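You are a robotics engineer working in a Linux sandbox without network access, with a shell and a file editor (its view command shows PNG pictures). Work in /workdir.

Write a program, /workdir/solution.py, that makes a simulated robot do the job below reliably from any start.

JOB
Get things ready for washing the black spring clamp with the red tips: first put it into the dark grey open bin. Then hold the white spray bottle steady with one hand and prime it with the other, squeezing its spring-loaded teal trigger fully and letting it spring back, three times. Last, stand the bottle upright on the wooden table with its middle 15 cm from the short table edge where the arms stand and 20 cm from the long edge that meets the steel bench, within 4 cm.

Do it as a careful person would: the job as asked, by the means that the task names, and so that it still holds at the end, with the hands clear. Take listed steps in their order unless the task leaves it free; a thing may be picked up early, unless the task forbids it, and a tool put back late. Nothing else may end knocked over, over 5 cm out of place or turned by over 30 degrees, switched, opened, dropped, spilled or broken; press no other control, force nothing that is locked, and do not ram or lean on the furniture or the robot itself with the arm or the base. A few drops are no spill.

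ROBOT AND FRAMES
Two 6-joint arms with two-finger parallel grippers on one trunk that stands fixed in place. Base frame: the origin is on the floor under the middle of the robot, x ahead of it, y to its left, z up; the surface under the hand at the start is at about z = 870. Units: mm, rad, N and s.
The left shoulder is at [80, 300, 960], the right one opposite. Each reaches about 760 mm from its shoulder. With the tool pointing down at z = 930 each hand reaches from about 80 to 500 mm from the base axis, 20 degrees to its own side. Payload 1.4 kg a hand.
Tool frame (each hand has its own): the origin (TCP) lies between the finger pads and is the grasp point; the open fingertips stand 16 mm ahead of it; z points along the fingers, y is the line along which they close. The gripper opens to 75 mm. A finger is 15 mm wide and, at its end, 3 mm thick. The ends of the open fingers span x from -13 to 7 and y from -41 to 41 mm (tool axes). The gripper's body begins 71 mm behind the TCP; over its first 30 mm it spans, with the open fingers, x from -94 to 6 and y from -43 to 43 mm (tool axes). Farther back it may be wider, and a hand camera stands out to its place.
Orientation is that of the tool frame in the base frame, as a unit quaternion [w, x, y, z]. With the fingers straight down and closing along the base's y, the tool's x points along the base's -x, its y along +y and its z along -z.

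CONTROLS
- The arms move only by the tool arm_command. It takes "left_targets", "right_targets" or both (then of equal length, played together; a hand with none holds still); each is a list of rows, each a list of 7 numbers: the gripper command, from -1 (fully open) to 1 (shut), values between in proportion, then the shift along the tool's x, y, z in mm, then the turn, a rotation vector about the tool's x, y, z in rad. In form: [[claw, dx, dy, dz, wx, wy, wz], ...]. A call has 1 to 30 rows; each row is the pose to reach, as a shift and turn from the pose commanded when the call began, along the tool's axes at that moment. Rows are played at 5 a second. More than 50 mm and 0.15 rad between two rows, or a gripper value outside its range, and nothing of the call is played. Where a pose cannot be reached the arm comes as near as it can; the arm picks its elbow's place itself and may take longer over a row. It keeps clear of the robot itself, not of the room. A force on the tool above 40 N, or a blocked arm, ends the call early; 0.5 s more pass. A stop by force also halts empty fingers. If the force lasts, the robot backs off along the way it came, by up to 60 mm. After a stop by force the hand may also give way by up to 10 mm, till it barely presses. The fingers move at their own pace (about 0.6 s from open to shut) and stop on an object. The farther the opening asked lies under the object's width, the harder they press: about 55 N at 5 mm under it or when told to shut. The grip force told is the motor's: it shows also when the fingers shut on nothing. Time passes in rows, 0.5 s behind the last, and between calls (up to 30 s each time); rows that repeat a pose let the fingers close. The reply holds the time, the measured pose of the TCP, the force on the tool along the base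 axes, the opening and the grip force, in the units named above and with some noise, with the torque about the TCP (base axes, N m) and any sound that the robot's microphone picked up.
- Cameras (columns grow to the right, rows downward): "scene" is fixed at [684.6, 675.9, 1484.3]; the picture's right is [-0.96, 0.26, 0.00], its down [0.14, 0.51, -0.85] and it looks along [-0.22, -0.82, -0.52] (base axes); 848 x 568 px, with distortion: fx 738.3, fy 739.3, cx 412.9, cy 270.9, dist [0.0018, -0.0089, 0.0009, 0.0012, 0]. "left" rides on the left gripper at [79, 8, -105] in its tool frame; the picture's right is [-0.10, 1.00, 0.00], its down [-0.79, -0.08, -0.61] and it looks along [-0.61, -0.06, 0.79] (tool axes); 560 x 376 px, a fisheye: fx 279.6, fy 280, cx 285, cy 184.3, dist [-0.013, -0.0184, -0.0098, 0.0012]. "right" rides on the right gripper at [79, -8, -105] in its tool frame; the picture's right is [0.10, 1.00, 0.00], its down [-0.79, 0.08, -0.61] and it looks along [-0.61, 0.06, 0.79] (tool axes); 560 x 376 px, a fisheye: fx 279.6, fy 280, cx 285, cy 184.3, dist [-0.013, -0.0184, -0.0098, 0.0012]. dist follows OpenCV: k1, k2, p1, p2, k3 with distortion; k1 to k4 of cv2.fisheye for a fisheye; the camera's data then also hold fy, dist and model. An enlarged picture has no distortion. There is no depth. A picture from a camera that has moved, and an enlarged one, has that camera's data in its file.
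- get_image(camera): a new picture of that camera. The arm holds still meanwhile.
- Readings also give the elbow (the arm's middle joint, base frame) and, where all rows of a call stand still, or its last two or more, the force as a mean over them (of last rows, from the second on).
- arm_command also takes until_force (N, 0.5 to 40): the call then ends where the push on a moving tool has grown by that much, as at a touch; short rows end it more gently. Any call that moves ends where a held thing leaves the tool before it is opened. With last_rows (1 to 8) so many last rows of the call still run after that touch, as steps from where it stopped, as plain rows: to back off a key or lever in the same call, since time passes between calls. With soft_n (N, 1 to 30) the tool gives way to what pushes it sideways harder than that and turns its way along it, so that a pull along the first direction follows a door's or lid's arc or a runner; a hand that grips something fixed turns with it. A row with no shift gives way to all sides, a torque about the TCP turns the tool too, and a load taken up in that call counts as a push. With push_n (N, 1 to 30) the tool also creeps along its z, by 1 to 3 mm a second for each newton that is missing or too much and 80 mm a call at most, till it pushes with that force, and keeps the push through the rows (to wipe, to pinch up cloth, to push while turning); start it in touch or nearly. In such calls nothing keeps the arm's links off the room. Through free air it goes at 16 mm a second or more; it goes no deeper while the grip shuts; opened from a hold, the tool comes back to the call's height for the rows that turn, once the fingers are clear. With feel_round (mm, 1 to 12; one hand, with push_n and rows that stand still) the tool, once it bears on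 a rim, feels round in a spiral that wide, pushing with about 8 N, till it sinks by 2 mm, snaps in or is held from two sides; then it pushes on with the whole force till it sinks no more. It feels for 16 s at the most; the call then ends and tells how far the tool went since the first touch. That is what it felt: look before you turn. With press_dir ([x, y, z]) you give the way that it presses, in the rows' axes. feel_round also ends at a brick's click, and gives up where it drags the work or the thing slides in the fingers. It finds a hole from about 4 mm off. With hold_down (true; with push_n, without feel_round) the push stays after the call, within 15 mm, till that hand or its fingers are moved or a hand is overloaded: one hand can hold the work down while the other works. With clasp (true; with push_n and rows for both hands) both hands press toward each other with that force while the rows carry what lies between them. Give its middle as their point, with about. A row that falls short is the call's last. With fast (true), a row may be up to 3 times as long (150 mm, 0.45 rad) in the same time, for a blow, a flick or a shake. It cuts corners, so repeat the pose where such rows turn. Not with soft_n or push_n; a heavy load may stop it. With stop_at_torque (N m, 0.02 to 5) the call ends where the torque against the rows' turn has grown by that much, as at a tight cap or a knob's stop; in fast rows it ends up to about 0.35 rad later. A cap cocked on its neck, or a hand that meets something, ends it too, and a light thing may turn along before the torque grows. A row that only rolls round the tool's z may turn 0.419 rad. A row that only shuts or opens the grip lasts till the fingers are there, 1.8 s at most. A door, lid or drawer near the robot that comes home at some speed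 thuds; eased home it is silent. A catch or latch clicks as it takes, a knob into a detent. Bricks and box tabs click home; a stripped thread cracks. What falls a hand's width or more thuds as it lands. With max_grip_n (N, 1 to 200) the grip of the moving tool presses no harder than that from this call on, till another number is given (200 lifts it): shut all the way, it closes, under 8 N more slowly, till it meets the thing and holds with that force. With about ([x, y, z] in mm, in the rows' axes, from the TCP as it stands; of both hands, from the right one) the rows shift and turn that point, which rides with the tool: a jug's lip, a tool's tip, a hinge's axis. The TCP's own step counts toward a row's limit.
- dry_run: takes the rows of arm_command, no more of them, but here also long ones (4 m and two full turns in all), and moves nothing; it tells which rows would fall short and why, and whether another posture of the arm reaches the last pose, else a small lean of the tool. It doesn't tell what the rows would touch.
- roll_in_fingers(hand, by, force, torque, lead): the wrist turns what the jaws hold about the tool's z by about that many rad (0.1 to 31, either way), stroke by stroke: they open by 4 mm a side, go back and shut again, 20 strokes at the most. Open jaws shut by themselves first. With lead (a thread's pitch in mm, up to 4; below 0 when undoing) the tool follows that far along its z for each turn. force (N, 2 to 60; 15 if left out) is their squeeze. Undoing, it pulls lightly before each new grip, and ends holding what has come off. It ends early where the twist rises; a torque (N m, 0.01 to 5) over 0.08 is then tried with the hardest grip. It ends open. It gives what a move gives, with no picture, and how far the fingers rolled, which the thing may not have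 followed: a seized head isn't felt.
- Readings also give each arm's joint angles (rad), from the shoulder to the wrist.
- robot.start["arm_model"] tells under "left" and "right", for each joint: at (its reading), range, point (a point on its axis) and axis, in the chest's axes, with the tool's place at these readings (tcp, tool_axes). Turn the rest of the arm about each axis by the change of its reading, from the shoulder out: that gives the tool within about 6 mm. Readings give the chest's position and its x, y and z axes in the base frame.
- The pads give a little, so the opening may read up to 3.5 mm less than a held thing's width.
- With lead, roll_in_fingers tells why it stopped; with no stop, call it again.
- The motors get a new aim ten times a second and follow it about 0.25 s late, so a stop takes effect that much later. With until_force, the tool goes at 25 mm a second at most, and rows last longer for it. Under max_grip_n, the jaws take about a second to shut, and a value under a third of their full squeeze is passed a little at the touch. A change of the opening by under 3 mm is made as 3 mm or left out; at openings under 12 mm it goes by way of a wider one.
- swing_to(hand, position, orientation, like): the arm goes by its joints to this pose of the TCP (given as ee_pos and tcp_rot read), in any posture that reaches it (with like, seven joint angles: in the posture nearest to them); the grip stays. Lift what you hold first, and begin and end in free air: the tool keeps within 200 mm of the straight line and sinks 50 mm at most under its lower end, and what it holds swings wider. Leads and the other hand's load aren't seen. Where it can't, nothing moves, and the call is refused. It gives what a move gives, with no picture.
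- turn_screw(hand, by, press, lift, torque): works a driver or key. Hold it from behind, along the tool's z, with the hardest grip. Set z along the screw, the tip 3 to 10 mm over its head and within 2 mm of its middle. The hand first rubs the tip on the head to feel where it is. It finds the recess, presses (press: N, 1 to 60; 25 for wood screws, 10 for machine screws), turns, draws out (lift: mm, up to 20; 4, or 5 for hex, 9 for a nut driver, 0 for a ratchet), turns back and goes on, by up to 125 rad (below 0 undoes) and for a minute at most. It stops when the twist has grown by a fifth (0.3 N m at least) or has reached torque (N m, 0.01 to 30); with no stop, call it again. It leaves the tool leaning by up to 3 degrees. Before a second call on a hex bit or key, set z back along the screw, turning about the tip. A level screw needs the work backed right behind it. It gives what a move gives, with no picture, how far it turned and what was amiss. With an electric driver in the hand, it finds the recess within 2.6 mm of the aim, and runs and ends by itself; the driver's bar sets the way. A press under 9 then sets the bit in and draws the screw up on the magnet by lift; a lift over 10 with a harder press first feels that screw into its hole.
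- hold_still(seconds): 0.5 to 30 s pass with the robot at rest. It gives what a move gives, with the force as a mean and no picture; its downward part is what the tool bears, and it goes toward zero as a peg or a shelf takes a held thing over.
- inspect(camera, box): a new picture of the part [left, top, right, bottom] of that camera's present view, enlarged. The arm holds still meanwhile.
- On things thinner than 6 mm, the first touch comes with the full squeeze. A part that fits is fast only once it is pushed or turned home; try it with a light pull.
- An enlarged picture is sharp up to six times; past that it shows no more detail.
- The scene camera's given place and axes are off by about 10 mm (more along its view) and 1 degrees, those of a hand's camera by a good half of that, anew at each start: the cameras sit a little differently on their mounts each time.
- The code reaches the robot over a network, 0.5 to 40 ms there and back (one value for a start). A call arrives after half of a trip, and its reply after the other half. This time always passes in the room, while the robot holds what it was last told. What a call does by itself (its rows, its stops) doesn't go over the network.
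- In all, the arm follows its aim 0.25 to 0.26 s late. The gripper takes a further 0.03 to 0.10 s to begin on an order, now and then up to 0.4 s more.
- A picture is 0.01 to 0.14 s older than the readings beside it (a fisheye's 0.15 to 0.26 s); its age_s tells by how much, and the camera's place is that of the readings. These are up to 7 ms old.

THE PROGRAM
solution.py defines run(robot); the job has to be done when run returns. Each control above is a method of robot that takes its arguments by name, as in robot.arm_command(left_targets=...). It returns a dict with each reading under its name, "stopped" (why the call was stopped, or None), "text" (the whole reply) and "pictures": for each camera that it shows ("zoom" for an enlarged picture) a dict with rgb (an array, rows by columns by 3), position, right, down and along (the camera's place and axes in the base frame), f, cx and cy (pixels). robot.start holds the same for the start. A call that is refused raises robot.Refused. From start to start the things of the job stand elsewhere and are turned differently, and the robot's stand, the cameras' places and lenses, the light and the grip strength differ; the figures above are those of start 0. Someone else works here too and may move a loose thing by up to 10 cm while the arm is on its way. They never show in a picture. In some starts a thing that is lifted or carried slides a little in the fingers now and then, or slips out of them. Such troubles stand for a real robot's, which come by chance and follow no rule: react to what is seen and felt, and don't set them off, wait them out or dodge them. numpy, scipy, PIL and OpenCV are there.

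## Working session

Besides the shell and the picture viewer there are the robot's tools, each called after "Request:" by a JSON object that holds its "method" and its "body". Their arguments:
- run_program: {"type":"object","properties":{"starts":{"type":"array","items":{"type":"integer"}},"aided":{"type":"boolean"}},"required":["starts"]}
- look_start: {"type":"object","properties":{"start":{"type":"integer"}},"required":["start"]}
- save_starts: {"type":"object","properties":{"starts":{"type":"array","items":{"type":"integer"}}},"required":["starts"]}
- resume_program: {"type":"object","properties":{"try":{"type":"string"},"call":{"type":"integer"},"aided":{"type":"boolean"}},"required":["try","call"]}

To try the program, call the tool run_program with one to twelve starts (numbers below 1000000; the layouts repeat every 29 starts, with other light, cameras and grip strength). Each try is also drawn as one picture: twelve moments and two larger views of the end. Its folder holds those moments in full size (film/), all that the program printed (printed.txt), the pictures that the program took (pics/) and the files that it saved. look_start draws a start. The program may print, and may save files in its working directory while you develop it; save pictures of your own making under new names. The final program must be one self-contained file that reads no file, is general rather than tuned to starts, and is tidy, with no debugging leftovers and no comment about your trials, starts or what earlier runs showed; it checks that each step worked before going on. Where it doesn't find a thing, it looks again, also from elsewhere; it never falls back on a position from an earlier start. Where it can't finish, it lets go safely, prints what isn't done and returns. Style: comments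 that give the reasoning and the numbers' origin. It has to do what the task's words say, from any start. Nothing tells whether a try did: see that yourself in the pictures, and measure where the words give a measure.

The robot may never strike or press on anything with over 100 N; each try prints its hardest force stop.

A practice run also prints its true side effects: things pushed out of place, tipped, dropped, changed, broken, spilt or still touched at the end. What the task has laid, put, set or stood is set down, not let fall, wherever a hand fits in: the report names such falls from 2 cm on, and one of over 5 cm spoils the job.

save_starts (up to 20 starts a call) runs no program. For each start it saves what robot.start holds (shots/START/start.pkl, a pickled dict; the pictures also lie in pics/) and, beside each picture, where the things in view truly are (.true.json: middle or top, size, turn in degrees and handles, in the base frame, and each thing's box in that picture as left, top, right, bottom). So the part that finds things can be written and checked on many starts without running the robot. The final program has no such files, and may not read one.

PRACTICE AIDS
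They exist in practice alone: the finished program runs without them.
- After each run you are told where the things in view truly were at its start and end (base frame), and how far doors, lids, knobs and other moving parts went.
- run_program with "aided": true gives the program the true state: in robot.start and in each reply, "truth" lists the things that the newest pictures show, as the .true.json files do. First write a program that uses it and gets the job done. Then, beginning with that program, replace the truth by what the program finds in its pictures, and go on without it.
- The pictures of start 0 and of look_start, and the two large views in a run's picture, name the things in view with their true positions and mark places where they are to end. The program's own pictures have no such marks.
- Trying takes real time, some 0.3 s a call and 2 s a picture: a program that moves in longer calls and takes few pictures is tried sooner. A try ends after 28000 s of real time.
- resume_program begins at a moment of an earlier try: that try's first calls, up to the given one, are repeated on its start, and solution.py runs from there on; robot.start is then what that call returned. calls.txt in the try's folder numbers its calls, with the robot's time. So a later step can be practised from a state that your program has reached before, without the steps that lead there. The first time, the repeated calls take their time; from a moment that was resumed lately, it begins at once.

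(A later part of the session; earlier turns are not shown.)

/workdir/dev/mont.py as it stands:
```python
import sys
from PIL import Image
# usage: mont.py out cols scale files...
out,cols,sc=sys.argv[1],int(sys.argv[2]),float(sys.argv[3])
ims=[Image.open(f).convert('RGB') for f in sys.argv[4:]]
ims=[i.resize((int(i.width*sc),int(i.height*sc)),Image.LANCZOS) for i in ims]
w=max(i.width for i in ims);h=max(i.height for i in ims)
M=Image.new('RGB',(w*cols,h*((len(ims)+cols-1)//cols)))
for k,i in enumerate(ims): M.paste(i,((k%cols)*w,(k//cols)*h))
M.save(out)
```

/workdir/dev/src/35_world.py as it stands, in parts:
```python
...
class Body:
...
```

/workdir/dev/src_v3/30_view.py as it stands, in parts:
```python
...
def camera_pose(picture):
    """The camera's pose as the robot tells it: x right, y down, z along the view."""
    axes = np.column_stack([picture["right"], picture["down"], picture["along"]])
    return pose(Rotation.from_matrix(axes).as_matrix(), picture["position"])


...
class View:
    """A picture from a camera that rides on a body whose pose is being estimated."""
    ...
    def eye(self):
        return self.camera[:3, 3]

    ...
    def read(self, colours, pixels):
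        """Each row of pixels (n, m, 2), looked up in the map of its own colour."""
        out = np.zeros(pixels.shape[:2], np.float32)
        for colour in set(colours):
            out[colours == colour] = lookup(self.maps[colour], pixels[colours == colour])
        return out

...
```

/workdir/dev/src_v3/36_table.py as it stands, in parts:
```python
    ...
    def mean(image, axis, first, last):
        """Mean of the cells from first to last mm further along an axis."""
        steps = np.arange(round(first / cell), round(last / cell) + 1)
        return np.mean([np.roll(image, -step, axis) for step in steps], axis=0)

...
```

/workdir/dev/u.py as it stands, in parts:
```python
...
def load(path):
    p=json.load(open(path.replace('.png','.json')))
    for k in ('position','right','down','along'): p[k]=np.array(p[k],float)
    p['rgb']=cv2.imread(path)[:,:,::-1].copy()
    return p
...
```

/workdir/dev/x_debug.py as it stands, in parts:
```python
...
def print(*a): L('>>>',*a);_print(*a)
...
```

```bash
cd /workdir; cat dev/lg.sh; ls runs/040_start43 | head -30; ls runs/040_start43/pics | wc -l; grep -n -E "plan|Trouble|look|FAIL|Fail" runs/040_start43/log.txt | cut -c1-220 | head -130
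```

```text
#!/bin/bash
# compact log: truth lines only when they change
awk '/truth/{k=$2 $3; if(last[k]==$0) next; last[k]=$0} /^LEAVE_BOTTLE/{next} {print}' runs/$1/log.txt | sed 's/ R \[[^]]*\]//; s/  */ /g' | cut -c1-${2:-170}
calls.txt
film
film.png
joints.txt
log.txt
ov01.jpg
ov02.jpg
ov03.jpg
ov04.jpg
ov05.jpg
ov06.jpg
ov07.jpg
ov08.jpg
ov09.jpg
ov10.jpg
ov100.jpg
ov11.jpg
ov12.jpg
ov13.jpg
ov14.jpg
ov15.jpg
ov16.jpg
ov17.jpg
ov18.jpg
ov19.jpg
ov20.jpg
ov21.jpg
ov22.jpg
ov23.jpg
ov24.jpg
206
4: look 1 scene None bo 92/226 bi 82/257 tu 98/128 bl 100/78 bl 99/78 cl 93/109  
26: look 2 right None bo 100/31 bi 87/234 tu 96/47 bl 100/31 bl 95/44 err [ 2.8 -7.8 -3.3] [-1.5  1.6  0.1] 
42: look 3 left None bo? 0/16 bi 87/356 tu 100/83 bl 97/92 bl 97/36 cl 77/103 err [4.4 3.6 2.3] [-1.4 -0.9  0.9] 
54: look 4 left clamp bo? 0/4 bi 99/108 tu 95/270 bl 97/30 cl 87/218 err [6.3 5.  2.9] [-2.2 -1.4 -0.4] [817 222 870|-3 0 0]
61: look 5 left clamp bo? 91/11 tu 89/273 bl? 43/21 cl 97/130 err [8.8 0.2 0.2] [-1.6 -1.5 -0.3] [816 223 870|-3 0 0]
73: look 6 scene None bo 91/198 tu 99/123 bl 100/37 bl 99/78 cl 87/33  
74: look 7 left clamp tu 90/214 bl? 0/18 cl 90/39 err [10.2  0.  -0.8] [-1.6 -1.5 -0.2] [817 223 870|-3 -0 0]
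89: look 8 scene None bo 91/207 bi 96/71 tu 98/126 bl 100/78 bl 99/78 cl 85/115  
90: look 9 left clamp bi 92/13 tu 77/175 bl 43/101 bl? 39/72 cl 76/133 err [ 7.8  4.2 -0. ] [-1.7 -1.5  0.1] [796 245 870|3 -0 0]
99: look 10 scene None bo 90/200 bi 96/65 tu 98/126 bl 100/78 bl 99/78 cl 80/108  
100: look 11 left clamp bi 100/43 tu 76/191 bl? 40/92 bl? 15/62 cl 71/150 err [7.3 2.2 0.3] [-2.  -1.5 -0.2] [797 245 870|4 -0 0]
109: look 12 scene None bo 90/185 bi 94/76 tu 98/127 bl 100/48 bl 99/78 cl 74/57  
110: look 13 left clamp tu 93/147 bl 60/24 bl? 28/74 cl 80/75 err [ 8.4  1.4 -0.1] [-2.  -1.7  0.2] [796 245 870|4 -0 0]
124: look 14 scene None bo 91/198 bi 93/41 tu 98/127 bl 100/40 bl 99/78 cl 83/29  
125: look 15 left clamp tu 91/150 bl 77/22 bl? 18/71 cl 100/26 err [ 9.2  1.7 -0.8] [-1.1 -1.8  0.1] [796 245 870|4 -0 0]
140: look 16 scene None bo 89/201 bi 99/96 tu 98/127 bl 100/78 bl 99/78 cl 85/115  
141: look 17 left clamp bi 100/73 tu 97/187 bl 73/111 bl? 32/57 cl 73/146 err [7.9 4.1 0.2] [-0.7 -1.1  0.3] [785 239 870|10 -0 0]
143:>>> Trouble: the left hand cannot get at the clamp.
150: look 18 scene None bo 90/195 bi 99/108 tu 98/126 bl 100/78 bl 99/78 cl 77/112  
159: look 19 scene None bo 92/225 bi 85/250 tu 98/126 bl 100/78 bl 99/78 cl 80/110  
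163:>>> Trouble: the left hand cannot get at the clamp.
167: look 20 scene None bo 91/225 bi 86/250 tu 98/126 bl 100/78 bl 99/78 cl 78/111  
176: look 21 scene None bo 92/225 bi 85/249 tu 98/125 bl 100/78 bl 99/78 cl 81/111  
187: look 22 scene None bo 90/198 bi 98/79 tu 98/125 bl 100/74 bl 99/78 cl 79/107  
188: look 23 left clamp bi 98/115 tu 98/247 bl? 36/94 bl? 11/18 cl 71/190 err [7.3 3.8 1.7] [-1.2 -0.8  0.4] [785 237 870|10 -0 0]
197: look 24 scene None bo 91/183 bi 95/83 tu 98/125 bl 100/47 bl 99/78 cl 78/72  
198: look 25 left clamp bi 0/4 tu 99/217 bl 74/31 bl? 21/34 cl 95/122 err [ 9.  -1.2 -1.1] [-1.8 -1.5  1.7] [786 236 870|11 -0 0]
215: look 26 scene None bo 92/189 bi 93/63 tu 97/126 bl 100/37 bl 99/78 cl 77/37  
216: look 27 left clamp tu 98/199 bl 95/25 bl? 32/61 cl 93/38 err [ 9.6  1.4 -1.3] [-2.1 -1.4  0.8] [785 238 870|10 -0 0]
231: look 28 scene None bo 90/228 bi 100/64 tu 98/126 bl 99/76 bl 99/78 cl 93/108  
232: look 29 left clamp bi 96/253 tu 94/223 bl 56/122 bl? 13/30 cl 53/155 err [7.3 3.5 0.4] [-1.2 -1.   0.6] [749 237 870|26 -0 0]
243: look 30 scene None bo 91/228 bi 99/131 tu 98/125 bl 100/76 bl 99/78 cl 88/109  
244: look 31 left clamp bi? 3/29 tu 100/224 bl 82/106 bl 96/24 cl 91/184 err [ 8.1 -1.3  3.8] [-1.8 -0.5  0.1] [749 237 870|26 -0 0]
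251: look 32 left clamp bi? 55/22 tu 99/271 bl 70/113 bl 97/64 cl 99/175 err [ 9.5 -1.   2.2] [-1.7 -0.6  0.4] [749 237 870|26 -0 0]
269: look 33 left clamp bi? 32/8 tu 98/276 bl? 96/24 bl 81/80 cl? 0/40 err [ 8.3 -2.6  4.2] [-1.7  0.1  0.8] [749 237 870|26 -0 0]
272: look 34 scene clamp bo 91/202 bi 95/62 tu 97/126 bl 99/48 bl 99/78 cl 95/51  [750 237 870|26 -0 0]
289: look 35 scene None bo 91/231 bi 76/188 tu 98/125 bl 99/78 cl 94/85 bl 100/73  
291: look 36 left clamp bi 77/71 tu 98/137 cl 92/110 bl? 50/86 err [9.1 3.7 6.8] [-2.3  0.3  0.3] [706 185 870|15 -0 0]
306: look 37 scene None bo 92/213 bi 99/77 tu 98/125 bl 99/78 cl 85/70 bl 100/73  
307: look 38 left clamp bo 55/53 bi 91/276 tu 88/223 bl? 24/51 cl? 44/87 bl 71/48 err [6.3 0.6 1.3] [-1.3 -0.4  1. ] [706 183 870|17 -0 0]
310: look 39 scene clamp bo 92/213 bi 99/77 tu 98/125 bl 99/78 cl 83/71 bl 100/73  [706 183 870|17 -0 0]
319: look 40 scene None bo 90/197 bi 98/52 tu 98/125 bl 99/78 bl 97/61 cl? 85/8  
320: look 41 left clamp bo 85/49 bi 72/224 tu 41/215 bl? 18/60 cl 96/18 err [-3.4  2.1  1.7] [-0.4 -0.1  1.2] [596 130 870|91 0 0]
331: look 42 left clamp bo? 58/23 bi 65/418 bl 100/55 bl 91/126 cl 89/83 err [ 5.6 -0.1  0.5] [-1.  -0.5  1.3] [705 184 870|16 0 -0]
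344: look 43 scene None bo 91/210 bi 97/80 tu 99/124 bl 99/78 bl 100/73 cl 95/69  
345: look 44 left clamp bo 50/63 bi 89/294 tu 92/225 bl? 20/45 bl 86/39 cl? 47/91 err [5.4 0.4 1.5] [-1.1 -0.4  1.1] [706 184 870|17 0 -0]
348: look 45 scene clamp bo 93/210 bi 97/81 tu 98/124 bl 99/78 bl 100/73 cl 95/69  [706 183 870|17 0 -0]
357: look 46 scene None bo 91/197 bi 96/61 tu 97/126 bl 99/78 bl 100/55 cl 95/38  
359: look 47 left clamp bo 88/44 bi 74/248 tu 62/247 bl? 3/33 bl? 26/61 cl 0/5 err [-7.6  9.8  4.1] [-0.8  0.4  1.1] [705 184 870|17 0 0]
370:>>> Trouble: the hand has come down on something.
379: look 48 scene None bo 91/190 bi 87/91 tu 98/125 bl 99/78 bl 100/65 cl 93/81  
388: look 49 scene None bo 95/228 bi 83/242 tu 98/125 bl 99/78 bl 100/73 cl 95/89  
399: look 50 scene None bo 92/206 bi 98/71 tu 98/123 bl 100/77 bl 97/78 cl? 35/12  
400: look 51 left clamp bo 52/68 bi 88/272 tu 79/230 bl? 26/47 bl 40/37 cl 57/23 err [5.1 5.3 2.6] [-1.  -0.2  1.3] [632 132 870|-72 0 -0]
411: look 52 left clamp bo 76/352 bi 78/364 cl? 50/10 err [7.5 1.2 1.9] [-0.5 -0.4  1.3] [632 131 870|-72 -0 0]
414: look 53 scene clamp bo 92/227 bi 87/220 tu 98/125 bl 100/77 bl 100/73 cl 95/89  [706 184 870|17 0 -0]
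427: look 54 scene None bo 93/211 bi 99/77 tu 98/125 bl 100/77 bl 100/73 cl 95/66  
428: look 55 left clamp bo 38/60 bi 89/298 tu 88/223 bl? 21/53 bl 97/39 cl 55/93 err [5.5 1.1 1. ] [-1.1 -0.4  1.1] [706 184 870|17 -0 0]
435: look 56 left clamp bo 74/75 bi 76/161 tu 52/254 bl 44/37 bl 44/72 cl 91/22 err [4.1 8.3 3.3] [-0.6  0.6 -0.4] [592 127 870|89 -0 0]
446: look 57 left clamp bo? 59/24 bi 70/435 bl 100/53 bl 99/125 cl 83/88 err [6.1 1.  0.2] [-1.3 -0.6  1. ] [706 186 870|17 0 0]
459: look 58 scene None bo 92/213 bi 98/79 tu 97/125 bl 100/77 bl 100/73 cl 93/68  
460: look 59 left clamp bo 44/57 bi 88/302 tu 89/223 bl? 27/55 bl 65/37 cl? 43/99 err [6.4 0.4 1.1] [-1.3 -0.4  1. ] [706 184 870|17 0 0]
463: look 60 scene clamp bo 92/211 bi 98/79 tu 97/125 bl 100/77 bl 100/73 cl 93/68  [707 184 870|17 0 0]
470: look 61 left clamp bo 51/73 bi 98/210 tu 80/254 bl 72/41 bl 65/68 cl 88/41 err [5.9 3.9 0.4] [-0.9 -0.2  0.7] [789 199 870|-173 -0 -0]
473:>>> Trouble: the clamp does not keep still.
480: look 62 scene None bo 90/190 bi 92/104 tu 99/124 bl 100/78 bl 100/68 cl 95/89  
490: look 63 scene None bo 93/229 bi 86/244 tu 99/125 bl 100/78 bl 100/73 cl 95/88  
501: look 64 scene None bo 92/211 bi 98/81 tu 98/125 bl 100/78 bl 100/73 cl 94/70  
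502: look 65 left clamp bo 43/60 bi 89/311 tu 86/224 bl? 26/50 bl 68/34 cl? 43/98 err [6.6 3.9 1.4] [-1.1 -0.4  1.1] [707 184 870|17 0 -0]
505: look 66 scene clamp bo 91/212 bi 98/79 tu 98/125 bl 100/78 bl 100/73 cl 93/70  [707 184 870|17 0 -0]
514: look 67 scene None bo 90/194 bi 95/61 tu 99/124 bl 100/78 bl 100/52 cl 91/34  
515: look 68 left clamp bo 76/40 bi 89/136 tu 58/201 bl? 25/36 bl 48/57 err [5.2 6.6 2.3] [-0.7  0.2 -0.1] [707 184 870|17 -0 0]
518: look 69 scene clamp bo 91/196 bi 94/61 tu 99/125 bl 100/78 bl 100/52 cl 92/35  [707 184 870|18 -0 0]
520:>>> Trouble: the left hand does not see the clamp.
527: look 70 scene None bo 90/194 bi 91/98 tu 99/125 bl 100/78 bl 100/66 cl 94/88  
536: look 71 scene None bo 92/231 bi 85/243 tu 99/125 bl 100/78 bl 100/73 cl 95/88  
547: look 72 scene None bo 92/209 bi 98/69 tu 98/125 bl 100/78 bl 97/78 cl? 38/14  
548: look 73 left clamp bo 47/60 bi 88/311 tu 86/226 bl? 22/49 bl 67/40 cl 65/25 err [7.  3.7 1.4] [-1.1 -0.3  1.2] [632 132 870|-72 0 0]
559: look 74 left clamp bo 85/91 bi 80/440 tu 98/147 cl? 83/12 err [ 8.3  0.4 -0.8] [-0.8 -0.5  0.9] [633 131 870|-73 0 0]
562: look 75 scene clamp bo 93/229 bi 86/212 tu 99/125 bl 100/78 bl 100/73 cl 95/88  [707 184 870|17 0 -0]
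575: look 76 scene None bo 92/211 bi 97/75 tu 98/125 bl 100/78 bl 97/78 cl? 0/2  
576: look 77 left clamp bo 33/62 bi 86/286 tu 89/223 bl? 20/50 bl 50/49 cl 100/19 err [6.8 1.6 1.1] [-1.2 -0.4  0.9] [596 126 870|88 -0 0]
587: look 78 left clamp bo? 0/13 bi 70/440 tu? 100/12 bl 98/47 bl 100/125 cl 80/88 err [7.1 1.3 0.6] [-1.1 -0.3  1.2] [706 185 870|16 0 -0]
600: look 79 scene None bo 92/211 bi 98/78 tu 98/124 bl 100/78 bl 100/73 cl 91/71  
601: look 80 left clamp bo 51/61 bi 90/300 tu 90/223 bl? 27/52 bl 97/35 cl 67/98 err [6.3 1.3 1.9] [-1.2 -0.4  0.9] [706 184 870|17 0 0]
610: look 81 scene None bo 91/198 bi 95/61 tu 99/124 bl 100/78 bl 100/53 cl 78/35  
611: look 82 left clamp bo 71/38 bi 89/161 tu 58/186 bl? 2/42 bl 48/60 cl? 0/11 err [6.  6.2 1.9] [-0.5  0.2  0.4] [701 186 870|9 -0 0]
614: look 83 scene clamp bo 93/197 bi 94/61 tu 99/124 bl 100/78 bl 100/53 cl 80/30  [704 183 870|12 -0 0]
635: look 84 left clamp bi 100/119 bl 70/25 bl 54/28 err [8.3 3.1 0.2] [-0.4  0.2  0.9] [704 183 870|12 -0 0]
638: look 85 scene clamp bo 93/203 bi 93/51 tu 99/124 bl 100/78 bl 100/36 cl? 0/4  [704 183 870|12 -0 0]
646:>>> Trouble: stopped in row 7 (left hand): the held thing left the tool; the commanded pose is now the measured one.
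656: look 86 scene None bo 93/197 bi 99/113 tu 98/124 bl 100/78 bl 100/74 cl 86/95  
666: look 87 scene None bo 94/228 bi 89/251 tu 99/124 bl 100/78 bl 100/74 cl 88/94  
671: look 88 scene None bo 94/227 bi 90/251 tu 98/124 bl 100/78 bl 100/74 cl 88/95  
683: look 89 left bin bo 70/353 bi? 34/250 err [ 8.8 -1.  -1.3] [-1.6 -0.9  1.4] [619 82 870|8 0 -0]
695: look 90 left clamp bo 55/111 bi 93/396 tu 82/219 bl 42/69 bl 65/46 cl 48/136 err [6.7 0.5 1.3] [-1.2 -0.3  0.8] [717 179 870|36 0 0]
702: look 91 left clamp bo 75/47 bi 97/113 bl? 66/24 bl 46/46 cl 100/25 err [7.2 2.8 0.9] [-1.5 -0.6  0.9] [626 133 870|-75 0 0]
713: look 92 left clamp bo 90/150 bi 59/454 tu 98/132 cl 72/148 err [6.4 0.1 2. ] [-0.9 -0.3  0.9] [718 179 870|35 -0 0]
726: look 93 scene None bo 92/211 bi 100/58 tu 98/126 bl 100/78 bl 100/74 cl 85/67  
727: look 94 left clamp bo 72/62 bi 91/307 tu 79/220 bl? 39/67 bl 64/44 cl? 44/133 err [6.2 2.1 1.8] [-1.1 -0.2  0.9] [718 179 870|36 0 0]
730: look 95 scene clamp bo 92/212 bi 100/58 tu 98/125 bl 100/78 bl 100/74 cl 86/67  [718 179 870|37 0 0]
739: look 96 scene None bo 90/192 bi 94/60 tu 99/124 bl 100/78 bl 100/53 cl 82/32  
740: look 97 left clamp bo 74/29 bi 100/109 bl? 0/4 bl? 6/33 err [8.  2.4 0. ] [-1.2  0.2 -0.1] [718 179 870|37 0 0]
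743: look 98 scene clamp bo 90/193 bi 96/60 tu 98/124 bl 100/78 bl 100/53 cl 87/31  [718 179 870|36 0 0]
745:>>> Trouble: the left hand does not see the clamp.
753: look 99 scene None bo 90/189 bi 98/106 tu 98/124 bl 100/78 bl 100/71 cl 87/91  
762: look 100 scene None bo 93/229 bi 90/252 tu 98/124 bl 100/78 bl 100/74 cl 87/95  
```

```bash
cd /workdir/runs/040_start43; python3 ../../dev/mont.py /tmp/m.png 2 0.85 ov38.jpg ov42.jpg ov47.jpg ov49.jpg; cd /workdir; dev/lg.sh 040_start43 200 | sed -n '175,262p'
```

```text
 NEW clamp [632 132 870|-72 0 -0]
 drag 22+84 [593 125 904|86 6 160] [607 82 904|72 7 158] along -33 askew -90 len 60 drawn 47
 l #117 move 142 [571 134 1011|86 8 155] miss [0.3 0. 1.3] [ 0.2 0.3 -0.2] F [-2. 1. -0.] w 69.1
 l #118 grip [0.] w 0.0 gf 40.4 shift [ 0.2 0.2 -2.5] [ 0.2 0.3 -0.1]
 look 52 left clamp bo 76/352 bi 78/364 cl? 50/10 err [7.5 1.2 1.9] [-0.5 -0.4 1.3] [632 131 870|-72 -0 0]
 look 53 scene clamp bo 92/227 bi 87/220 tu 98/125 bl 100/77 bl 100/73 cl 95/89 [706 184 870|17 0 -0]
 NEW clamp [706 184 870|17 0 -0]
 pinch 26 [693 213 891|123 45 169] (3, -1) [24. 8. 45.]
 l #121 move 140 [661 241 978|119 47 163] miss [-0.4 0.2 -4.1] [-0.2 0.5 -0.1] F [-6. -0. -2.] w 0.0
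 l #122 grip [69] w 69.0 gf 0.1 shift [ 0.3 -0.5 0.4] [-0. -0.1 0. ]
 look 54 scene None bo 93/211 bi 99/77 tu 98/125 bl 100/77 bl 100/73 cl 95/66 
 look 55 left clamp bo 38/60 bi 89/298 tu 88/223 bl? 21/53 bl 97/39 cl 55/93 err [5.5 1.1 1. ] [-1.1 -0.4 1.1] [706 184 870|17 -0 0]
 pinch 29 [692 213 890|123 46 169] (3, -1) [24. 8. 44.]
 l #125 move 67 [692 213 925|120 47 165] miss [-2.9 -0.4 -0.7] [ 0.1 0.5 -0. ] F [-8. 0. -1.] w 69.0
 look 56 left clamp bo 74/75 bi 76/161 tu 52/254 bl 44/37 bl 44/72 cl 91/22 err [4.1 8.3 3.3] [-0.6 0.6 -0.4] [592 127 870|89 -0 0]
 NEW clamp [592 127 870|89 -0 0]
 pinch 22 [587 130 893|-179 22 -172] (1, -1) [-0. -8. 68.]
 l #127 move 169 [561 138 994|-178 26 -170] miss [-3.3 -0. -3.4] [ 0.3 0.6 -0. ] F [-5. 2. -2.] w 69.0
 l #128 grip [75] w 75.0 gf 0.1 shift [0.4 1.2 0.2] [-0.1 0. 0.2]
 look 57 left clamp bo? 59/24 bi 70/435 bl 100/53 bl 99/125 cl 83/88 err [6.1 1. 0.2] [-1.3 -0.6 1. ] [706 186 870|17 0 0]
 NEW clamp [706 186 870|17 0 0]
 pinch 28 [689 214 891|124 45 169] (3, -1) [25. 8. 45.]
 l #130 move 145 [659 242 980|119 48 162] miss [ 2.1 0.7 -2.8] [-0.1 -0.2 -0.2] F [-8. -0. -2.] w 75.0
 l #131 grip [69] w 69.0 gf 0.4 shift [0.5 0.1 1.2] [0. 0. 0.]
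 look 58 scene None bo 92/213 bi 98/79 tu 97/125 bl 100/77 bl 100/73 cl 93/68 
 look 59 left clamp bo 44/57 bi 88/302 tu 89/223 bl? 27/55 bl 65/37 cl? 43/99 err [6.4 0.4 1.1] [-1.3 -0.4 1. ] [706 184 870|17 0 0]
 look 60 scene clamp bo 92/211 bi 98/79 tu 97/125 bl 100/77 bl 100/73 cl 93/68 [707 184 870|17 0 0]
 pinch 29 [690 212 891|124 45 169] (3, -1) [25. 8. 44.]
 l #135 move 66 [694 212 931|121 48 164] miss [ 1.6 -0.4 5.7] [-0.3 -0.5 0.3] F [-7. 1. -1.] w 69.0
 look 61 left clamp bo 51/73 bi 98/210 tu 80/254 bl 72/41 bl 65/68 cl 88/41 err [5.9 3.9 0.4] [-0.9 -0.2 0.7] [789 199 870|-173 -0 -0]
 NEW clamp [789 199 870|-173 -0 -0]
 drag 19+38 [780 213 896|64 19 112] [635 194 901|64 15 134] along -8 askew -90 len 149 drawn 149
>>> Trouble: the clamp does not keep still.
RECOVER
 l #137 move 69 [696 215 999|114 51 155] miss [ 2.5 -0.5 -0.4] [ 0.3 -0.4 0.1] F [7. 0. 0.] w 69.0
 look 62 scene None bo 90/190 bi 92/104 tu 99/124 bl 100/78 bl 100/68 cl 95/89 
 NEW clamp [707 184 870|17 -0 0]
 l #139 move 299 [411 300 1032|180 16 -180] miss [0.8 0.4 1.5] [-0.1 -0.5 -0.2] F [ 3. -1. 2.] w 69.0
 r #140 move 1 [410 -299 1033|180 16 180] miss [-0.1 1.3 2.7] [ 0.1 -0.6 -0.1] F [ 0. -0. 2.] w 0.0
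 look 63 scene None bo 93/229 bi 86/244 tu 99/125 bl 100/78 bl 100/73 cl 95/88 
BIN_CLAMP
PICK_CLAMP
 pinch 28 [692 213 890|123 46 168] (3, -1) [24. 8. 44.]
 l #142 move 262 [661 239 983|118 48 162] miss [ 0.8 -2.6 1.3] [ 0.1 -0.1 -0. ] F [-8. -0. -2.] w 69.0
 look 64 scene None bo 92/211 bi 98/81 tu 98/125 bl 100/78 bl 100/73 cl 94/70 
 look 65 left clamp bo 43/60 bi 89/311 tu 86/224 bl? 26/50 bl 68/34 cl? 43/98 err [6.6 3.9 1.4] [-1.1 -0.4 1.1] [707 184 870|17 0 -0]
 look 66 scene clamp bo 91/212 bi 98/79 tu 98/125 bl 100/78 bl 100/73 cl 93/70 [707 184 870|17 0 -0]
 pinch 28 [692 213 891|123 46 168] (3, -1) [24. 8. 44.]
 l #146 move 72 [695 214 925|120 47 165] miss [-0.2 1.8 -0.9] [ 0. 0.4 -0.1] F [-9. 1. -1.] w 69.0
 look 67 scene None bo 90/194 bi 95/61 tu 99/124 bl 100/78 bl 100/52 cl 91/34 
 look 68 left clamp bo 76/40 bi 89/136 tu 58/201 bl? 25/36 bl 48/57 err [5.2 6.6 2.3] [-0.7 0.2 -0.1] [707 184 870|17 -0 0]
 look 69 scene clamp bo 91/196 bi 94/61 tu 99/125 bl 100/78 bl 100/52 cl 92/35 [707 184 870|18 -0 0]
 pinch 27 [692 213 891|123 46 168] (3, -1) [24. 8. 44.]
>>> Trouble: the left hand does not see the clamp.
RECOVER
 l #150 move 69 [693 216 995|114 50 157] miss [-0.3 -1.6 -5. ] [-0.1 0.5 0.3] F [ 5. -0. 0.] w 69.0
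 look 70 scene None bo 90/194 bi 91/98 tu 99/125 bl 100/78 bl 100/66 cl 94/88 
 l #152 move 299 [408 300 1030|180 16 180] miss [-2.6 0. -0.1] [ 0. -0.1 -0.1] F [2. 0. 1.] w 69.0
 r #153 move 7 [409 -301 1027|180 15 -180] miss [-1. -1.1 -3.6] [-0.1 0.8 -0.2] F [1. 0. 2.] w 0.0
 look 71 scene None bo 92/231 bi 85/243 tu 99/125 bl 100/78 bl 100/73 cl 95/88 
BIN_CLAMP
PICK_CLAMP
 pinch 26 [694 213 891|123 45 169] (3, -1) [23. 8. 45.]
 l #155 move 266 [663 240 986|118 48 162] miss [ 0.4 -1.4 3.3] [-0.2 -0.5 -0.3] F [-4. -0. -1.] w 69.0
 look 72 scene None bo 92/209 bi 98/69 tu 98/125 bl 100/78 bl 97/78 cl? 38/14 
 look 73 left clamp bo 47/60 bi 88/311 tu 86/226 bl? 22/49 bl 67/40 cl 65/25 err [7. 3.7 1.4] [-1.1 -0.3 1.2] [632 132 870|-72 0 0]
 NEW clamp [632 132 870|-72 0 0]
 drag 10+66 [634 136 903|110 9 148] [630 93 903|96 9 149] along 10 askew -113 len 47 drawn 46
 l #158 move 120 [600 135 1003|110 13 144] miss [-0. 1. 0.4] [ 0.4 0.4 -0. ] F [-6. 3. -2.] w 69.0
 l #159 grip [0.] w 0.0 gf 40.7 shift [ 0.5 0.4 -5.5] [0. 0.1 0.1]
 look 74 left clamp bo 85/91 bi 80/440 tu 98/147 cl? 83/12 err [ 8.3 0.4 -0.8] [-0.8 -0.5 0.9] [633 131 870|-73 0 0]
 look 75 scene clamp bo 93/229 bi 86/212 tu 99/125 bl 100/78 bl 100/73 cl 95/88 [707 184 870|17 0 -0]
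 NEW clamp [707 184 870|17 0 -0]
 pinch 27 [690 212 891|122 44 169] (3, -1) [22. 8. 45.]
 l #162 move 118 [659 240 979|118 47 163] miss [ 1. -0.1 -3.7] [-0.4 0.2 0.2] F [-9. -0. -1.] w 0.0
 l #163 grip [69] w 69.1 gf 0.0 shift [-0.2 -0.5 0.5] [ 0.1 -0. 0. ]
 look 76 scene None bo 92/211 bi 97/75 tu 98/125 bl 100/78 bl 97/78 cl? 0/2 
 look 77 left clamp bo 33/62 bi 86/286 tu 89/223 bl? 20/50 bl 50/49 cl 100/19 err [6.8 1.6 1.1] [-1.2 -0.4 0.9] [596 126 870|88 -0 0]
 NEW clamp [596 126 870|88 -0 0]
 pinch 22 [578 134 892|-178 19 -173] (2, -1) [ 1. -7. 71.]
 l #166 move 136 [557 142 997|-177 24 -171] miss [-0.3 1. -1.5] [0.1 0.4 0. ] F [-3. 2. -1.] w 69.1
 l #167 grip [73] w 73.2 gf 0.1 shift [ 0.5 -0.2 0.2] [-0. -0.2 0. ]
 look 78 left clamp bo? 0/13 bi 70/440 tu? 100/12 bl 98/47 bl 100/125 cl 80/88 err [7.1 1.3 0.6] [-1.1 -0.3 1.2] [706 185 870|16 0 -0]
 NEW clamp [706 185 870|16 0 -0]
 pinch 28 [690 213 891|123 45 169] (3, -1) [26. 8. 45.]
 l #169 move 139 [659 244 984|119 48 162] miss [1.2 2.1 1.5] [-0.1 -0.5 -0.2] F [-4. -1. 1.] w 73.2
 l #170 grip [69] w 69.1 gf 0.0 shift [ 0. -0.1 -0.1] [0. 0. 0.]
 look 79 scene None bo 92/211 bi 98/78 tu 98/124 bl 100/78 bl 100/73 cl 91/71 
```

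View /tmp/m.png

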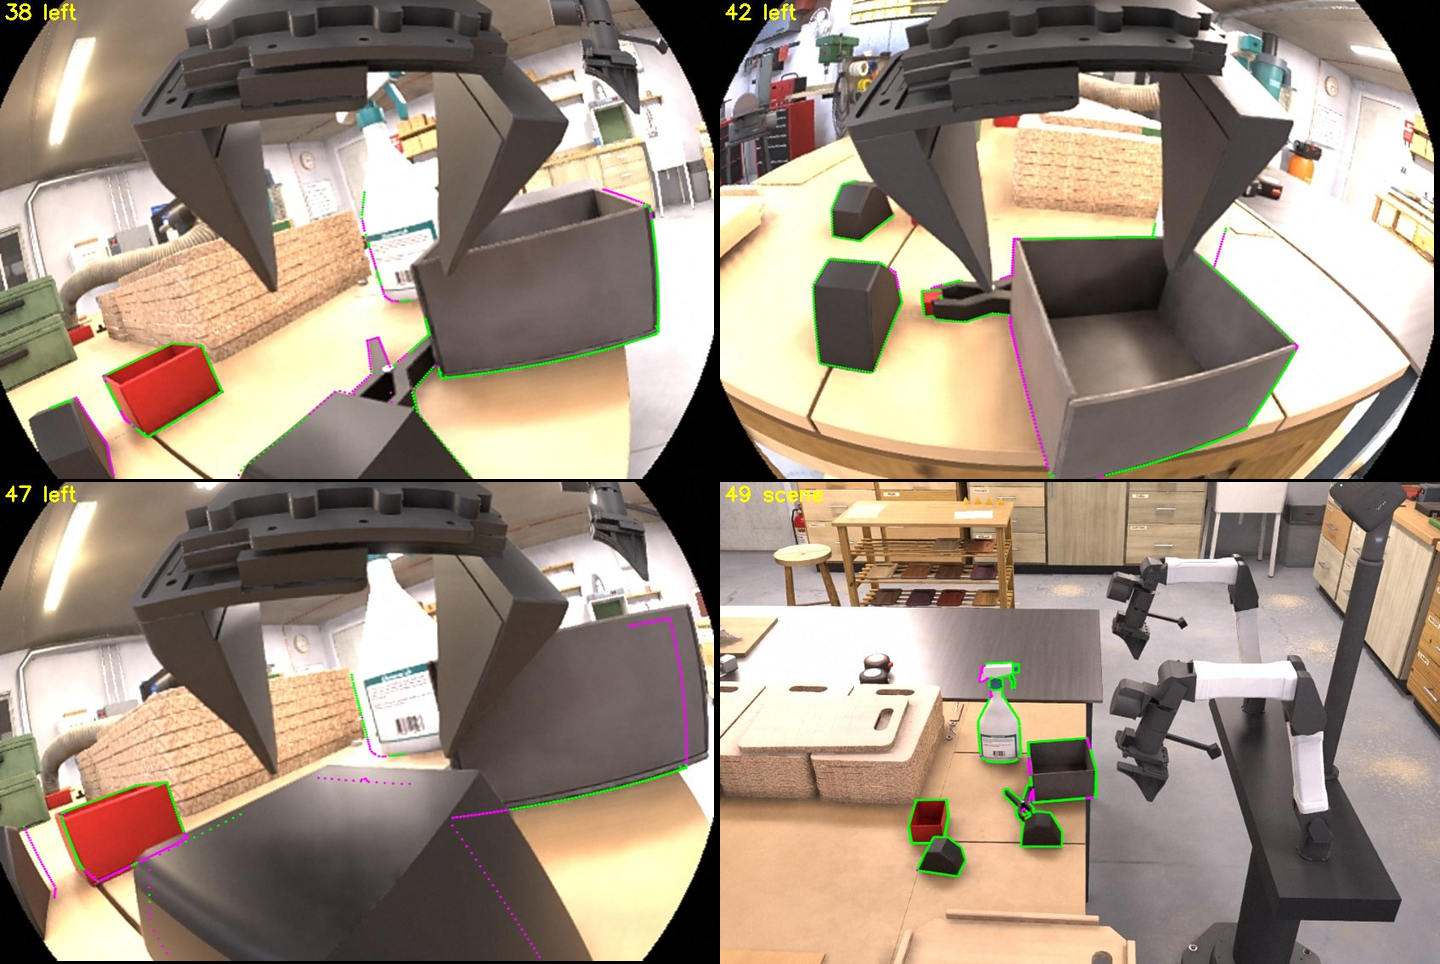

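```bash
cd /workdir; ls runs/040_start43/pics | sed -n '70,100p' | tr '\n' ' '; cat dev/u.py | head -40; cat dev/t_scene.py
```

```text
088_left.png 095_left.json 095_left.png 096_scene.json 096_scene.png 102_left.json 102_left.png 103_scene.json 103_scene.png 107_left.json 107_left.png 108_scene.json 108_scene.png 109_scene.json 109_scene.png 111_left.json 111_left.png 112_scene.json 112_scene.png 115_left.json 115_left.png 119_left.json 119_left.png 120_scene.json 120_scene.png 121_scene.json 121_scene.png 123_left.json 123_left.png 124_scene.json 124_scene.png import numpy as np, json, cv2, pickle
from scipy.spatial.transform import Rotation as Rot
np.set_printoptions(precision=2,suppress=True,linewidth=160)
def load(path):
    p=json.load(open(path.replace('.png','.json')))
    for k in ('position','right','down','along'): p[k]=np.array(p[k],float)
    p['rgb']=cv2.imread(path)[:,:,::-1].copy()
    return p
def project(p,X):
    X=np.asarray(X,float)
    R=np.array([p['right'],p['down'],p['along']])
    c=(X-p['position'])@R.T
    fx=p['f'];fy=p.get('fy',fx)
    if p.get('model')=='fisheye':
        r=np.hypot(c[...,0],c[...,1]);th=np.arctan2(r,c[...,2]);k=p['dist']
        t2=th*th;td=th*(1+t2*(k[0]+t2*(k[1]+t2*(k[2]+t2*k[3]))))
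        s=td/np.maximum(r,1e-9);x=c[...,0]*s;y=c[...,1]*s
    else:
        x=c[...,0]/c[...,2];y=c[...,1]/c[...,2]
        if 'dist' in p:
            k1,k2,p1,p2,k3=p['dist'];r2=x*x+y*y;s=1+r2*(k1+r2*(k2+r2*k3))
            x,y=x*s+2*p1*x*y+p2*(r2+2*x*x),y*s+p1*(r2+2*y*y)+2*p2*x*y
    return np.stack([fx*x+p['cx'],fy*y+p['cy']],-1)
def rectify(p,o,ex,ey,xr,yr,s=4,grid=10):
    xs=np.arange(xr[0],xr[1],1/s);ys=np.arange(yr[1],yr[0],-1/s)
    X=np.asarray(o,float)+xs[None,:,None]*np.asarray(ex,float)+ys[:,None,None]*np.asarray(ey,float)
    uv=project(p,X).astype(np.float32)
    im=cv2.remap(p['rgb'],uv[...,0],uv[...,1],cv2.INTER_LINEAR)
    im=(255*(im/255.)**0.7).astype(np.uint8)
    if grid:
        ov=im.copy()
        for x in range(int(np.ceil(xr[0]/grid))*grid,xr[1],grid):
            u=int((x-xr[0])*s);cv2.line(ov,(u,0),(u,im.shape[0]),(255,255,0) if x else (255,0,0),1)
        for y in range(int(np.ceil(yr[0]/grid))*grid,yr[1],grid):
            v=int((yr[1]-y)*s);cv2.line(ov,(0,v),(im.shape[1],v),(255,255,0) if y else (255,0,0),1)
        im=cv2.addWeighted(im,.7,ov,.3,0)
        for x in range(int(np.ceil(xr[0]/grid))*grid,xr[1],grid):
            if x%(2*grid)==0: cv2.putText(im,str(x),(int((x-xr[0])*s)-10,12),0,.4,(0,255,255),1)
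        for y in range(int(np.ceil(yr[0]/grid))*grid,yr[1],grid):
            if y%(2*grid)==0: cv2.putText(im,str(y),(2,int((yr[1]-y)*s)+4),0,.4,(0,255,255),1)
exec(open('/workdir/dev/lib.py').read())
def screens(st):
    out=[]
    for side in('left','right'):
        K=Kinematics(st,side);F=K.links(K.from_readings(st[side+'_joint angles']))
        out+=list(zip(LINKS,map(Body,F[:3])))+[(hand_shape(75,12),Body(F[3]))]
    return [(a,b,np.eye(4)) for a,b in out]
def scene_world(p,scr):
    W=World();W.screens=scr;cam=Body(camera_pose(p));W.put('scene',cam,spread(10,1));v=View(p,cam,np.eye(4))
    for n,(sh,key,per) in THINGS.items():
        W.adopt(v,n,sh,W.search(v,sh,key,per,WORK_AREA))
    W.fit(v,W.things(),(4,3,3))
    return W,v
def compare(W,v,tr):
    if 'block1' in W and (np.linalg.norm(W['block1'][:2,3]-tr['block1'][:2,3])>80):
        tr=dict(tr);tr['block1'],tr['block2']=tr['block2'],tr['block1']
    ref=np.median([W[n][:2,3]-tr[n][:2,3] for n in W.things()],0);o=f'off {ref.round()} '
    for n in list(THINGS):
        if n not in W: o+=f'| {n[:2]} MISSING ';continue
        d=W[n][:2,3]-tr[n][:2,3]-ref;a=np.degrees(wrap(yaw_of(W[n])-yaw_of(tr[n]),THINGS[n][2] if n in THINGS else 6.3))
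        s,c=W.support(v,n)
        o+=f'| {n[:2]} {d[0]:.0f},{d[1]:.0f},{a:.0f} {s*100:.0f}% '
    return o
if __name__=='__main__':
  for s in map(int,sys.argv[1:]):
    st=start(s);t=time.time();W,v=scene_world(st['pictures']['scene'],screens(st))
    print(s,compare(W,v,truth(s)),'%.1fs'%(time.time()-t),flush=True)
    save(f'/tmp/ov{s}.png',overlay(W,v,2))
```

```bash
cd /workdir; cat dev/src/42_hand.py; sed -n 260,360p dev/src/55_plan.py
```

```text
class Hand(Arm):
    """An arm and its camera, in terms of where the fingers truly are. That differs from the readings by
    some millimetres and degrees, which are measured with each picture. Most of it comes from the arm's big
    joints, so it is kept as a shift of the wrist and a turn about it, in the turntable's axes."""

    def __init__(self, robot, side):
        super().__init__(robot, side)
        picture = robot.start["pictures"][side]
        told = inverse(self.read) @ camera_pose(picture)
        mount, found = true_mount(picture, told)
        self.mount = mount if found > 0.6 else told
        self.error = np.zeros(6)
        self.load = None  # the shape that it carries through the air, and that shape's pose in the tool frame

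    def seen_at(self, T):
        """Take note of the tool's true pose."""
        error = apply(T, WRIST_IN_TOOL) - apply(self.read, WRIST_IN_TOOL), rotvec(T[:3, :3] @ self.read[:3, :3].T)
        self.error = np.ravel(error @ turn(2, self.q[0]))

    def corrected(self, T, sign=1):
        """Batch: true tool poses from read ones, or with sign -1 the other way."""
        wrist = apply(T, WRIST_IN_TOOL)
        axes = turn(2, np.arctan2(wrist[..., 1] - self.kin.root[1], wrist[..., 0] - self.kin.root[0]))
        R = axes @ from_rotvec(sign * self.error[3:]) @ np.swapaxes(axes, -1, -2) @ T[..., :3, :3]
        return pose(R, wrist + axes @ (sign * self.error[:3]) - R @ WRIST_IN_TOOL)

    @property
    def T(self):
        return self.corrected(self.read)

    def poses(self, q):
        return self.corrected(self.kin.forward(q))

    def solve(self, T):
        return self.kin.solve(self.corrected(T, -1))

    def joints(self, T):
        q, room = self.solve(T)
        if np.min(room) < 0:
            raise Failed(f"the {self.side} arm cannot reach that far")
        return q

    def raised(self, q, height):
        """Batch: the joints with the tool lifted by the shoulder alone. That is always within reach and
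        leaves the other joints at rest, so it is the most exact move that this arm has."""
        lever = np.linalg.norm(self.kin.forward(q)[..., :2, 3] - self.kin.root[:2], axis=-1) - SHOULDER_AHEAD
        return q - np.asarray(height / lever)[..., None] * np.eye(6)[1]

    def above(self, T, height):
        return self.poses(self.raised(self.joints(T), height))

    def swing(self, q, pace=20.0):
        """Go straight in joint space."""
        self.follow(np.linspace(self.q, q, 20)[1:], pace)

    def glide(self, T, pace=12.0):
        """Go in a straight line."""
        self.follow(self.joints(blend(self.T, T, np.linspace(0, 1, 20)[1:])), pace)

    def lower(self, T):
        """From above a pose, line up the other joints while still in free air, then come down by the shoulder.
        Gives how far above the pose the hand has stayed."""
        q = self.joints(T)
        self.settle(self.poses(np.r_[q[0], self.q[1], q[2:]]))
        self.follow(np.linspace(self.q, np.r_[self.q[0], q[1], self.q[2:]], 20)[1:], 8, free=False)
        for _ in range(2):
            high = self.T[2, 3] - T[2, 3]
            # The shoulder already bears against its friction, so it follows any further step. That friction does
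            # not leave it over 14 mm high, though: then the hand has come down on something.
            if 2.5 < high < 14:
                self.send(self.raised(self.aim, -high * np.array([0.5, 1, 1, 1])))
        return self.T[2, 3] - T[2, 3]

    def hop(self, way, weight, height):
        """Lift a heavy thing by so many mm, carry it and set it down; way gives the hand's poses for shares from
        0 to 1. The command has to run some 8 cm above the hand for that, and a call that ends so is taken for a
        blocked arm. So it is all one call: 7 rows to take the weight, 14 on the way, 8 to give it back, 1 at rest."""
        rows = np.arange(MOST_ROWS + 1)
        borne = ease(rows / 7) - ease((rows - 21) / 8)
        path = self.joints(way(ease((rows - 7) / 14)))
        self.send(self.aims_for(self.raised(path, height * borne)[1:], weight * borne))

    def settle(self, T, tolerance=3.0):
        """Take out what the joints' friction has left of the way to a pose."""
        for _ in range(3):
            if not self.nudge(self.corrected(T, -1), tolerance):
                break

    def parts(self, margin, with_camera=True):
        """The hand and its load as (shape, pose in the tool frame)."""
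        shape = hand_shape(round(self.width), margin, with_camera)
        return [(shape, np.eye(4))] + ([self.load] if self.load else [])

        def poses(skew, dip, forward):
            place = np.stack([forward, 0 * forward, HEAD_GRIP_HEIGHT + 0 * forward], -1)
            return bottle @ pose(aimed(np.pi + skew, dip), place) @ shift(5, 0, -5)

        def cost(skew, dip, forward):
            T = poses(skew, dip, forward)
            return (tight(hand.solve(T)[1], 25) + tight(hand.solve(to_goal @ T)[1], 15)
                    + tight(self.room(T, FULL_OPENING, points), 30) + tight(self.hand_room(T, FULL_OPENING, own), 9)
                    + 20 * abs(skew) + 15 * abs(dip - 0.5) + 0.4 * forward)

        choice, least = minimise(cost, ((-0.5, 0.5), (-0.3, 1.2), (0, 25)), 500, earlier and earlier.choice)
        return Plan(least, poses(*choice), FULL_OPENING, choice)

    @staticmethod
    def squeeze_pose(dip):
        """Batch: the priming hand in the bottle's frame. It comes from the side and slightly from below, under
        the other hand, with its jaws round the back of the collar and the trigger's lower end."""
        return pose(aimed(np.pi / 2, dip), [(TRIGGER_FRONT - COLLAR_RADIUS) / 2, -6, 198])

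    def squeeze(self, hand, earlier=None):
        """How to get at the trigger while the other hand holds the head."""
        bottle = self.world["bottle"]
        points = np.vstack([self.obstacles([hand.side, "bottle"]), apply(bottle, BOTTLE.cloud[BOTTLE.cloud[:, 2] > 226])])

        def cost(dip):
            T = bottle @ self.squeeze_pose(dip)
            return tight(hand.solve(T)[1]) + tight(self.room(T, FULL_OPENING, points), 12) + 5 * abs(dip + 0.2)

        choice, least = minimise(cost, [(-0.45, 0)], 30, earlier and earlier.choice)
        return Plan(least, bottle @ self.squeeze_pose(*choice), FULL_OPENING, choice)

    def on_way(self, spot, bulge, share):
        """Batch: the bottle's pose at a share of its way to a spot. The way bulges to the left by so many mm."""
        start, share = self.world["bottle"], np.asarray(share, float)
        step, turning = spot[..., :3, 3] - start[:3, 3], wrap(yaw_of(spot) - yaw_of(start))
        left = np.cross(UP, step) / (np.linalg.norm(step, axis=-1, keepdims=True) + 1)
        place = start[:3, 3] + share[..., None] * step + (4 * share * (1 - share) * bulge)[..., None] * left
        return pose(turn(2, yaw_of(start) + share * turning), place)

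    def spot(self, x, y, yaw):
        """Batch: a pose on the table, measured from its corner."""
        return self.corner @ pose(turn(2, yaw), np.stack([x, y, 0 * x], -1))

    def carry_cost(self, holder, spots, bulge):
        """Batch: the cost of carrying the held bottle to spots. It may pass close by a thing, but should stand free."""
        way = [self.on_way(spots, bulge, share) for share in np.linspace(1, 0, 6, endpoint=False)]
        rooms = [self.load_room(BOTTLE, T, ["bottle"]) for T in way]
        reach = np.min([holder.solve(T @ inverse(self.world["bottle"]) @ holder.T)[1] for T in way], axis=0)
        foot = np.min([apply(inverse(self.corner) @ T, BOTTLE.corners[0][:24])[..., :2].min((1, 2)) for T in way], axis=0)
        return (tight(reach, 15) + tight(rooms[0], 25) + 0.5 * tight(np.min(rooms, axis=0), 25) + tight(foot - 15, 25)
                + 0.03 * abs(bulge))

    def priming_spot(self, holder, squeezer):
        """Where to stand the held bottle so that both hands reach it. None if it will do as it stands."""
        here, points = inverse(self.corner) @ self.world["bottle"], self.obstacles(["left", "right", "bottle"])

        def cost(x, y, yaw, bulge):
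            spots = self.spot(x, y, yaw)
            to_goal, from_here = (np.hypot(x - place[0], y - place[1]) for place in (GOAL, here[:, 3]))
            # Well off its last place, since standing it there is a later step, but no farther than need be.
            total = self.carry_cost(holder, spots, bulge) + short_of(to_goal, 75) + 0.01 * (to_goal + from_here) + 2 * abs(yaw - np.pi)
            for back in (0, -STAND_OFF):
                T = spots @ self.squeeze_pose(-0.25) @ shift(z=back)
                total += tight(squeezer.solve(T)[1], 35) / 2 + tight(self.room(T, FULL_OPENING, points), 30) / 2
            return total

        (*spot, bulge), least = minimise(cost, ((50, 300), (50, 420), (np.pi - 0.6, np.pi + 1.2), (-80, 80)), 1000)
        if cost(*np.c_[[*here[:2, 3], yaw_of(here) % (2 * np.pi), 0]])[0] > min(least + 8, FEASIBLE):
            return Plan(least, self.spot(*spot), choice=bulge)
        return None

    def last_spot(self, holder):
        """Where to stand the held bottle in the end: at the goal, or as near to it as other things leave room."""
        def spots(off, bearing, yaw):
            return self.spot(GOAL[0] + off * np.cos(bearing), GOAL[1] + off * np.sin(bearing), yaw)

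        def cost(off, bearing, yaw, bulge):
            return self.carry_cost(holder, spots(off, bearing, yaw), bulge) + 0.3 * off + 0.03 * off ** 2 + 5 * abs(yaw - np.pi)

        (*spot, bulge), least = minimise(cost, ((0, 28), (-4, 4), (np.pi - 1.2, np.pi + 1.2), (-80, 80)), 1000)
        return Plan(least - 0.03 * spot[0] ** 2, spots(*spot), choice=bulge)

    def viewpoint(self, hand, place):
        """A pose in free air from which the hand's camera looks down on a place as steeply as it can."""
        points, bearing = self.obstacles([hand.side]), np.arctan2(*(place - hand.kin.root)[1::-1])

        def poses(x, y, z, heading, dip, roll):
            return pose(aimed(bearing + heading, dip, roll), place + np.stack([x, y, z], -1) @ turn(2, bearing).T)

        def cost(*values):
            T = poses(*values)
            camera = T @ hand.mount
            x, y, z = apply(inverse(camera), place).T
            eye = camera[:, :3, 3] - place
            # The fingers hide the lower half of the picture, so the place is to show in the upper one.
            outside = short_of(0.55, abs(np.arctan2(x, z))) + short_of(0.1, abs(np.arctan2(y, z) + 0.25))
            return (tight(hand.solve(T)[1]) + 2 * tight(self.room(T, hand.width, points), 40) + 200 * outside
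                    + 40 * np.linalg.norm(eye[:, :2], axis=1) / eye[:, 2] + 0.1 * abs(eye[:, 2] - 250) + 4 * abs(values[5]))

        return poses(*minimise(cost, ((-250, 120), (-120, 120), (130, 330), (-0.7, 0.7), (0.3, 1.6), (-1.6, 1.6)), 3000)[0])
```

```bash
cd /workdir; cat dev/lib.py | head -30; cat > /tmp/cm.py <<'EOF'
exec(open('/workdir/dev/lib.py').read())
import u,glob
fs=sys.argv[1:]
ims=[]
for f in fs:
    p=u.load(f);v=View(p,Body(camera_pose(p)),np.eye(4))
    print(f,v.wood, 'sat%.2f'%np.mean(p['rgb'][...,0]>252))
    d=np.stack([v.maps['red'],v.maps['dark'],v.maps['white']],-1)
    ims.append(np.hstack([p['rgb'][::-1,::-1],(255*d[::-1,::-1]).astype(np.uint8)]))
cv2.imwrite('/tmp/m.png',np.vstack(ims)[...,::-1])
EOF
ls runs/040_start43/pics/*left.png | tr '\n' ' '; cd dev; PYTHONPATH=. python3 /tmp/cm.py ../runs/040_start43/pics/{088,095,111}_left.png
```

```text
import sys,glob,time;sys.path.insert(0,'/workdir/dev')
from u import *
for _f in sorted(glob.glob('/workdir/dev/src/[0-9]*.py')): exec(compile(open(_f).read(),_f,'exec'))
def start(s): return pickle.load(open(f'/workdir/shots/{s}/start.pkl','rb'))
def truth(s):
    T={}
    for k in (s%29,s%29+29):
      for c in ['left','right','scene']:
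        try: L=json.load(open(f'/workdir/shots/{k}/pics/000_{c}.true.json'))['things']
        except FileNotFoundError: continue
        for x in L: T[(x['name'],tuple(x['centre']))]=x
    out={}
    for t in T.values():
        c=t['centre'];y=np.radians(t.get('yaw',0))
        if t['name']=='spring clamp': out['clamp']=on_table(c[0],c[1],y)
        if t['name']=='parts bin': out['bin']=on_table(c[0],c[1],y)
        if t['name']=='parts tub' and c[0]<1000: out['tub']=on_table(c[0],c[1],y)
        if t['name']=='spray bottle': out['bottle']=on_table(c[0]+1.5,c[1],y+np.pi)
        if t['name']=='work table': out['table']=on_table(c[0]-1550,c[1]-540,0)
        if t['name']=='hold-down block' and c[0]<1000: out['block1' if t['yaw']<90 else 'block2']=on_table(c[0],c[1],y)
    if 'tub' not in out and 'block2' in out: out['tub']=on_table(out['block2'][0,3]+45,out['block2'][1,3]-110,np.radians(3))
    if 'block2' not in out and 'block1' in out: out['block2']=on_table(out['block1'][0,3]+190,out['block1'][1,3]+85,np.radians(170))
    if 'tub' not in out: out['tub']=on_table(out['block2'][0,3]+45,out['block2'][1,3]-110,np.radians(3))
    return out
def overlay(W,view,scale=1,names=None):
    im=cv2.resize(view.picture['rgb'],None,fx=scale,fy=scale,interpolation=cv2.INTER_CUBIC).copy()
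    for n in names or W.things():
        X,N,C=W.contour(view,n)
        if not len(X): continue
        o,h,px=view.edges(X,N,C,4);uv=view.project(X)[0]
runs/040_start43/pics/000_left.png runs/040_start43/pics/012_left.png runs/040_start43/pics/016_left.png runs/040_start43/pics/019_left.png runs/040_start43/pics/023_left.png runs/040_start43/pics/030_left.png runs/040_start43/pics/034_left.png runs/040_start43/pics/037_left.png runs/040_start43/pics/043_left.png runs/040_start43/pics/049_left.png runs/040_start43/pics/064_left.png runs/040_start43/pics/067_left.png runs/040_start43/pics/074_left.png runs/040_start43/pics/080_left.png runs/040_start43/pics/085_left.png runs/040_start43/pics/088_left.png runs/040_start43/pics/095_left.png runs/040_start43/pics/102_left.png runs/040_start43/pics/107_left.png runs/040_start43/pics/111_left.png runs/040_start43/pics/115_left.png runs/040_start43/pics/119_left.png runs/040_start43/pics/123_left.png runs/040_start43/pics/136_left.png runs/040_start43/pics/141_left.png runs/040_start43/pics/145_left.png runs/040_start43/pics/148_left.png runs/040_start43/pics/152_left.png runs/040_start43/pics/156_left.png runs/040_start43/pics/160_left.png runs/040_start43/pics/168_left.png runs/040_start43/pics/172_left.png runs/040_start43/pics/181_left.png runs/040_start43/pics/186_left.png runs/040_start43/pics/190_left.png runs/040_start43/pics/194_left.png runs/040_start43/pics/197_left.png runs/040_start43/pics/200_left.png runs/040_start43/pics/209_left.png runs/040_start43/pics/223_left.png runs/040_start43/pics/226_left.png runs/040_start43/pics/228_left.png runs/040_start43/pics/232_left.png runs/040_start43/pics/235_left.png runs/040_start43/pics/239_left.png Traceback (most recent call last):
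  File "/tmp/cm.py", line 1, in <module>
    exec(open('/workdir/dev/lib.py').read())
    ~~~~^^^^^^^^^^^^^^^^^^^^^^^^^^^^^^^^^^^^
  File "<string>", line 2, in <module>
  File "/workdir/dev/u.py", line 1, in <module>
    import numpy as np, json, cv2, pickle
ModuleNotFoundError: No module named 'cv2'
```

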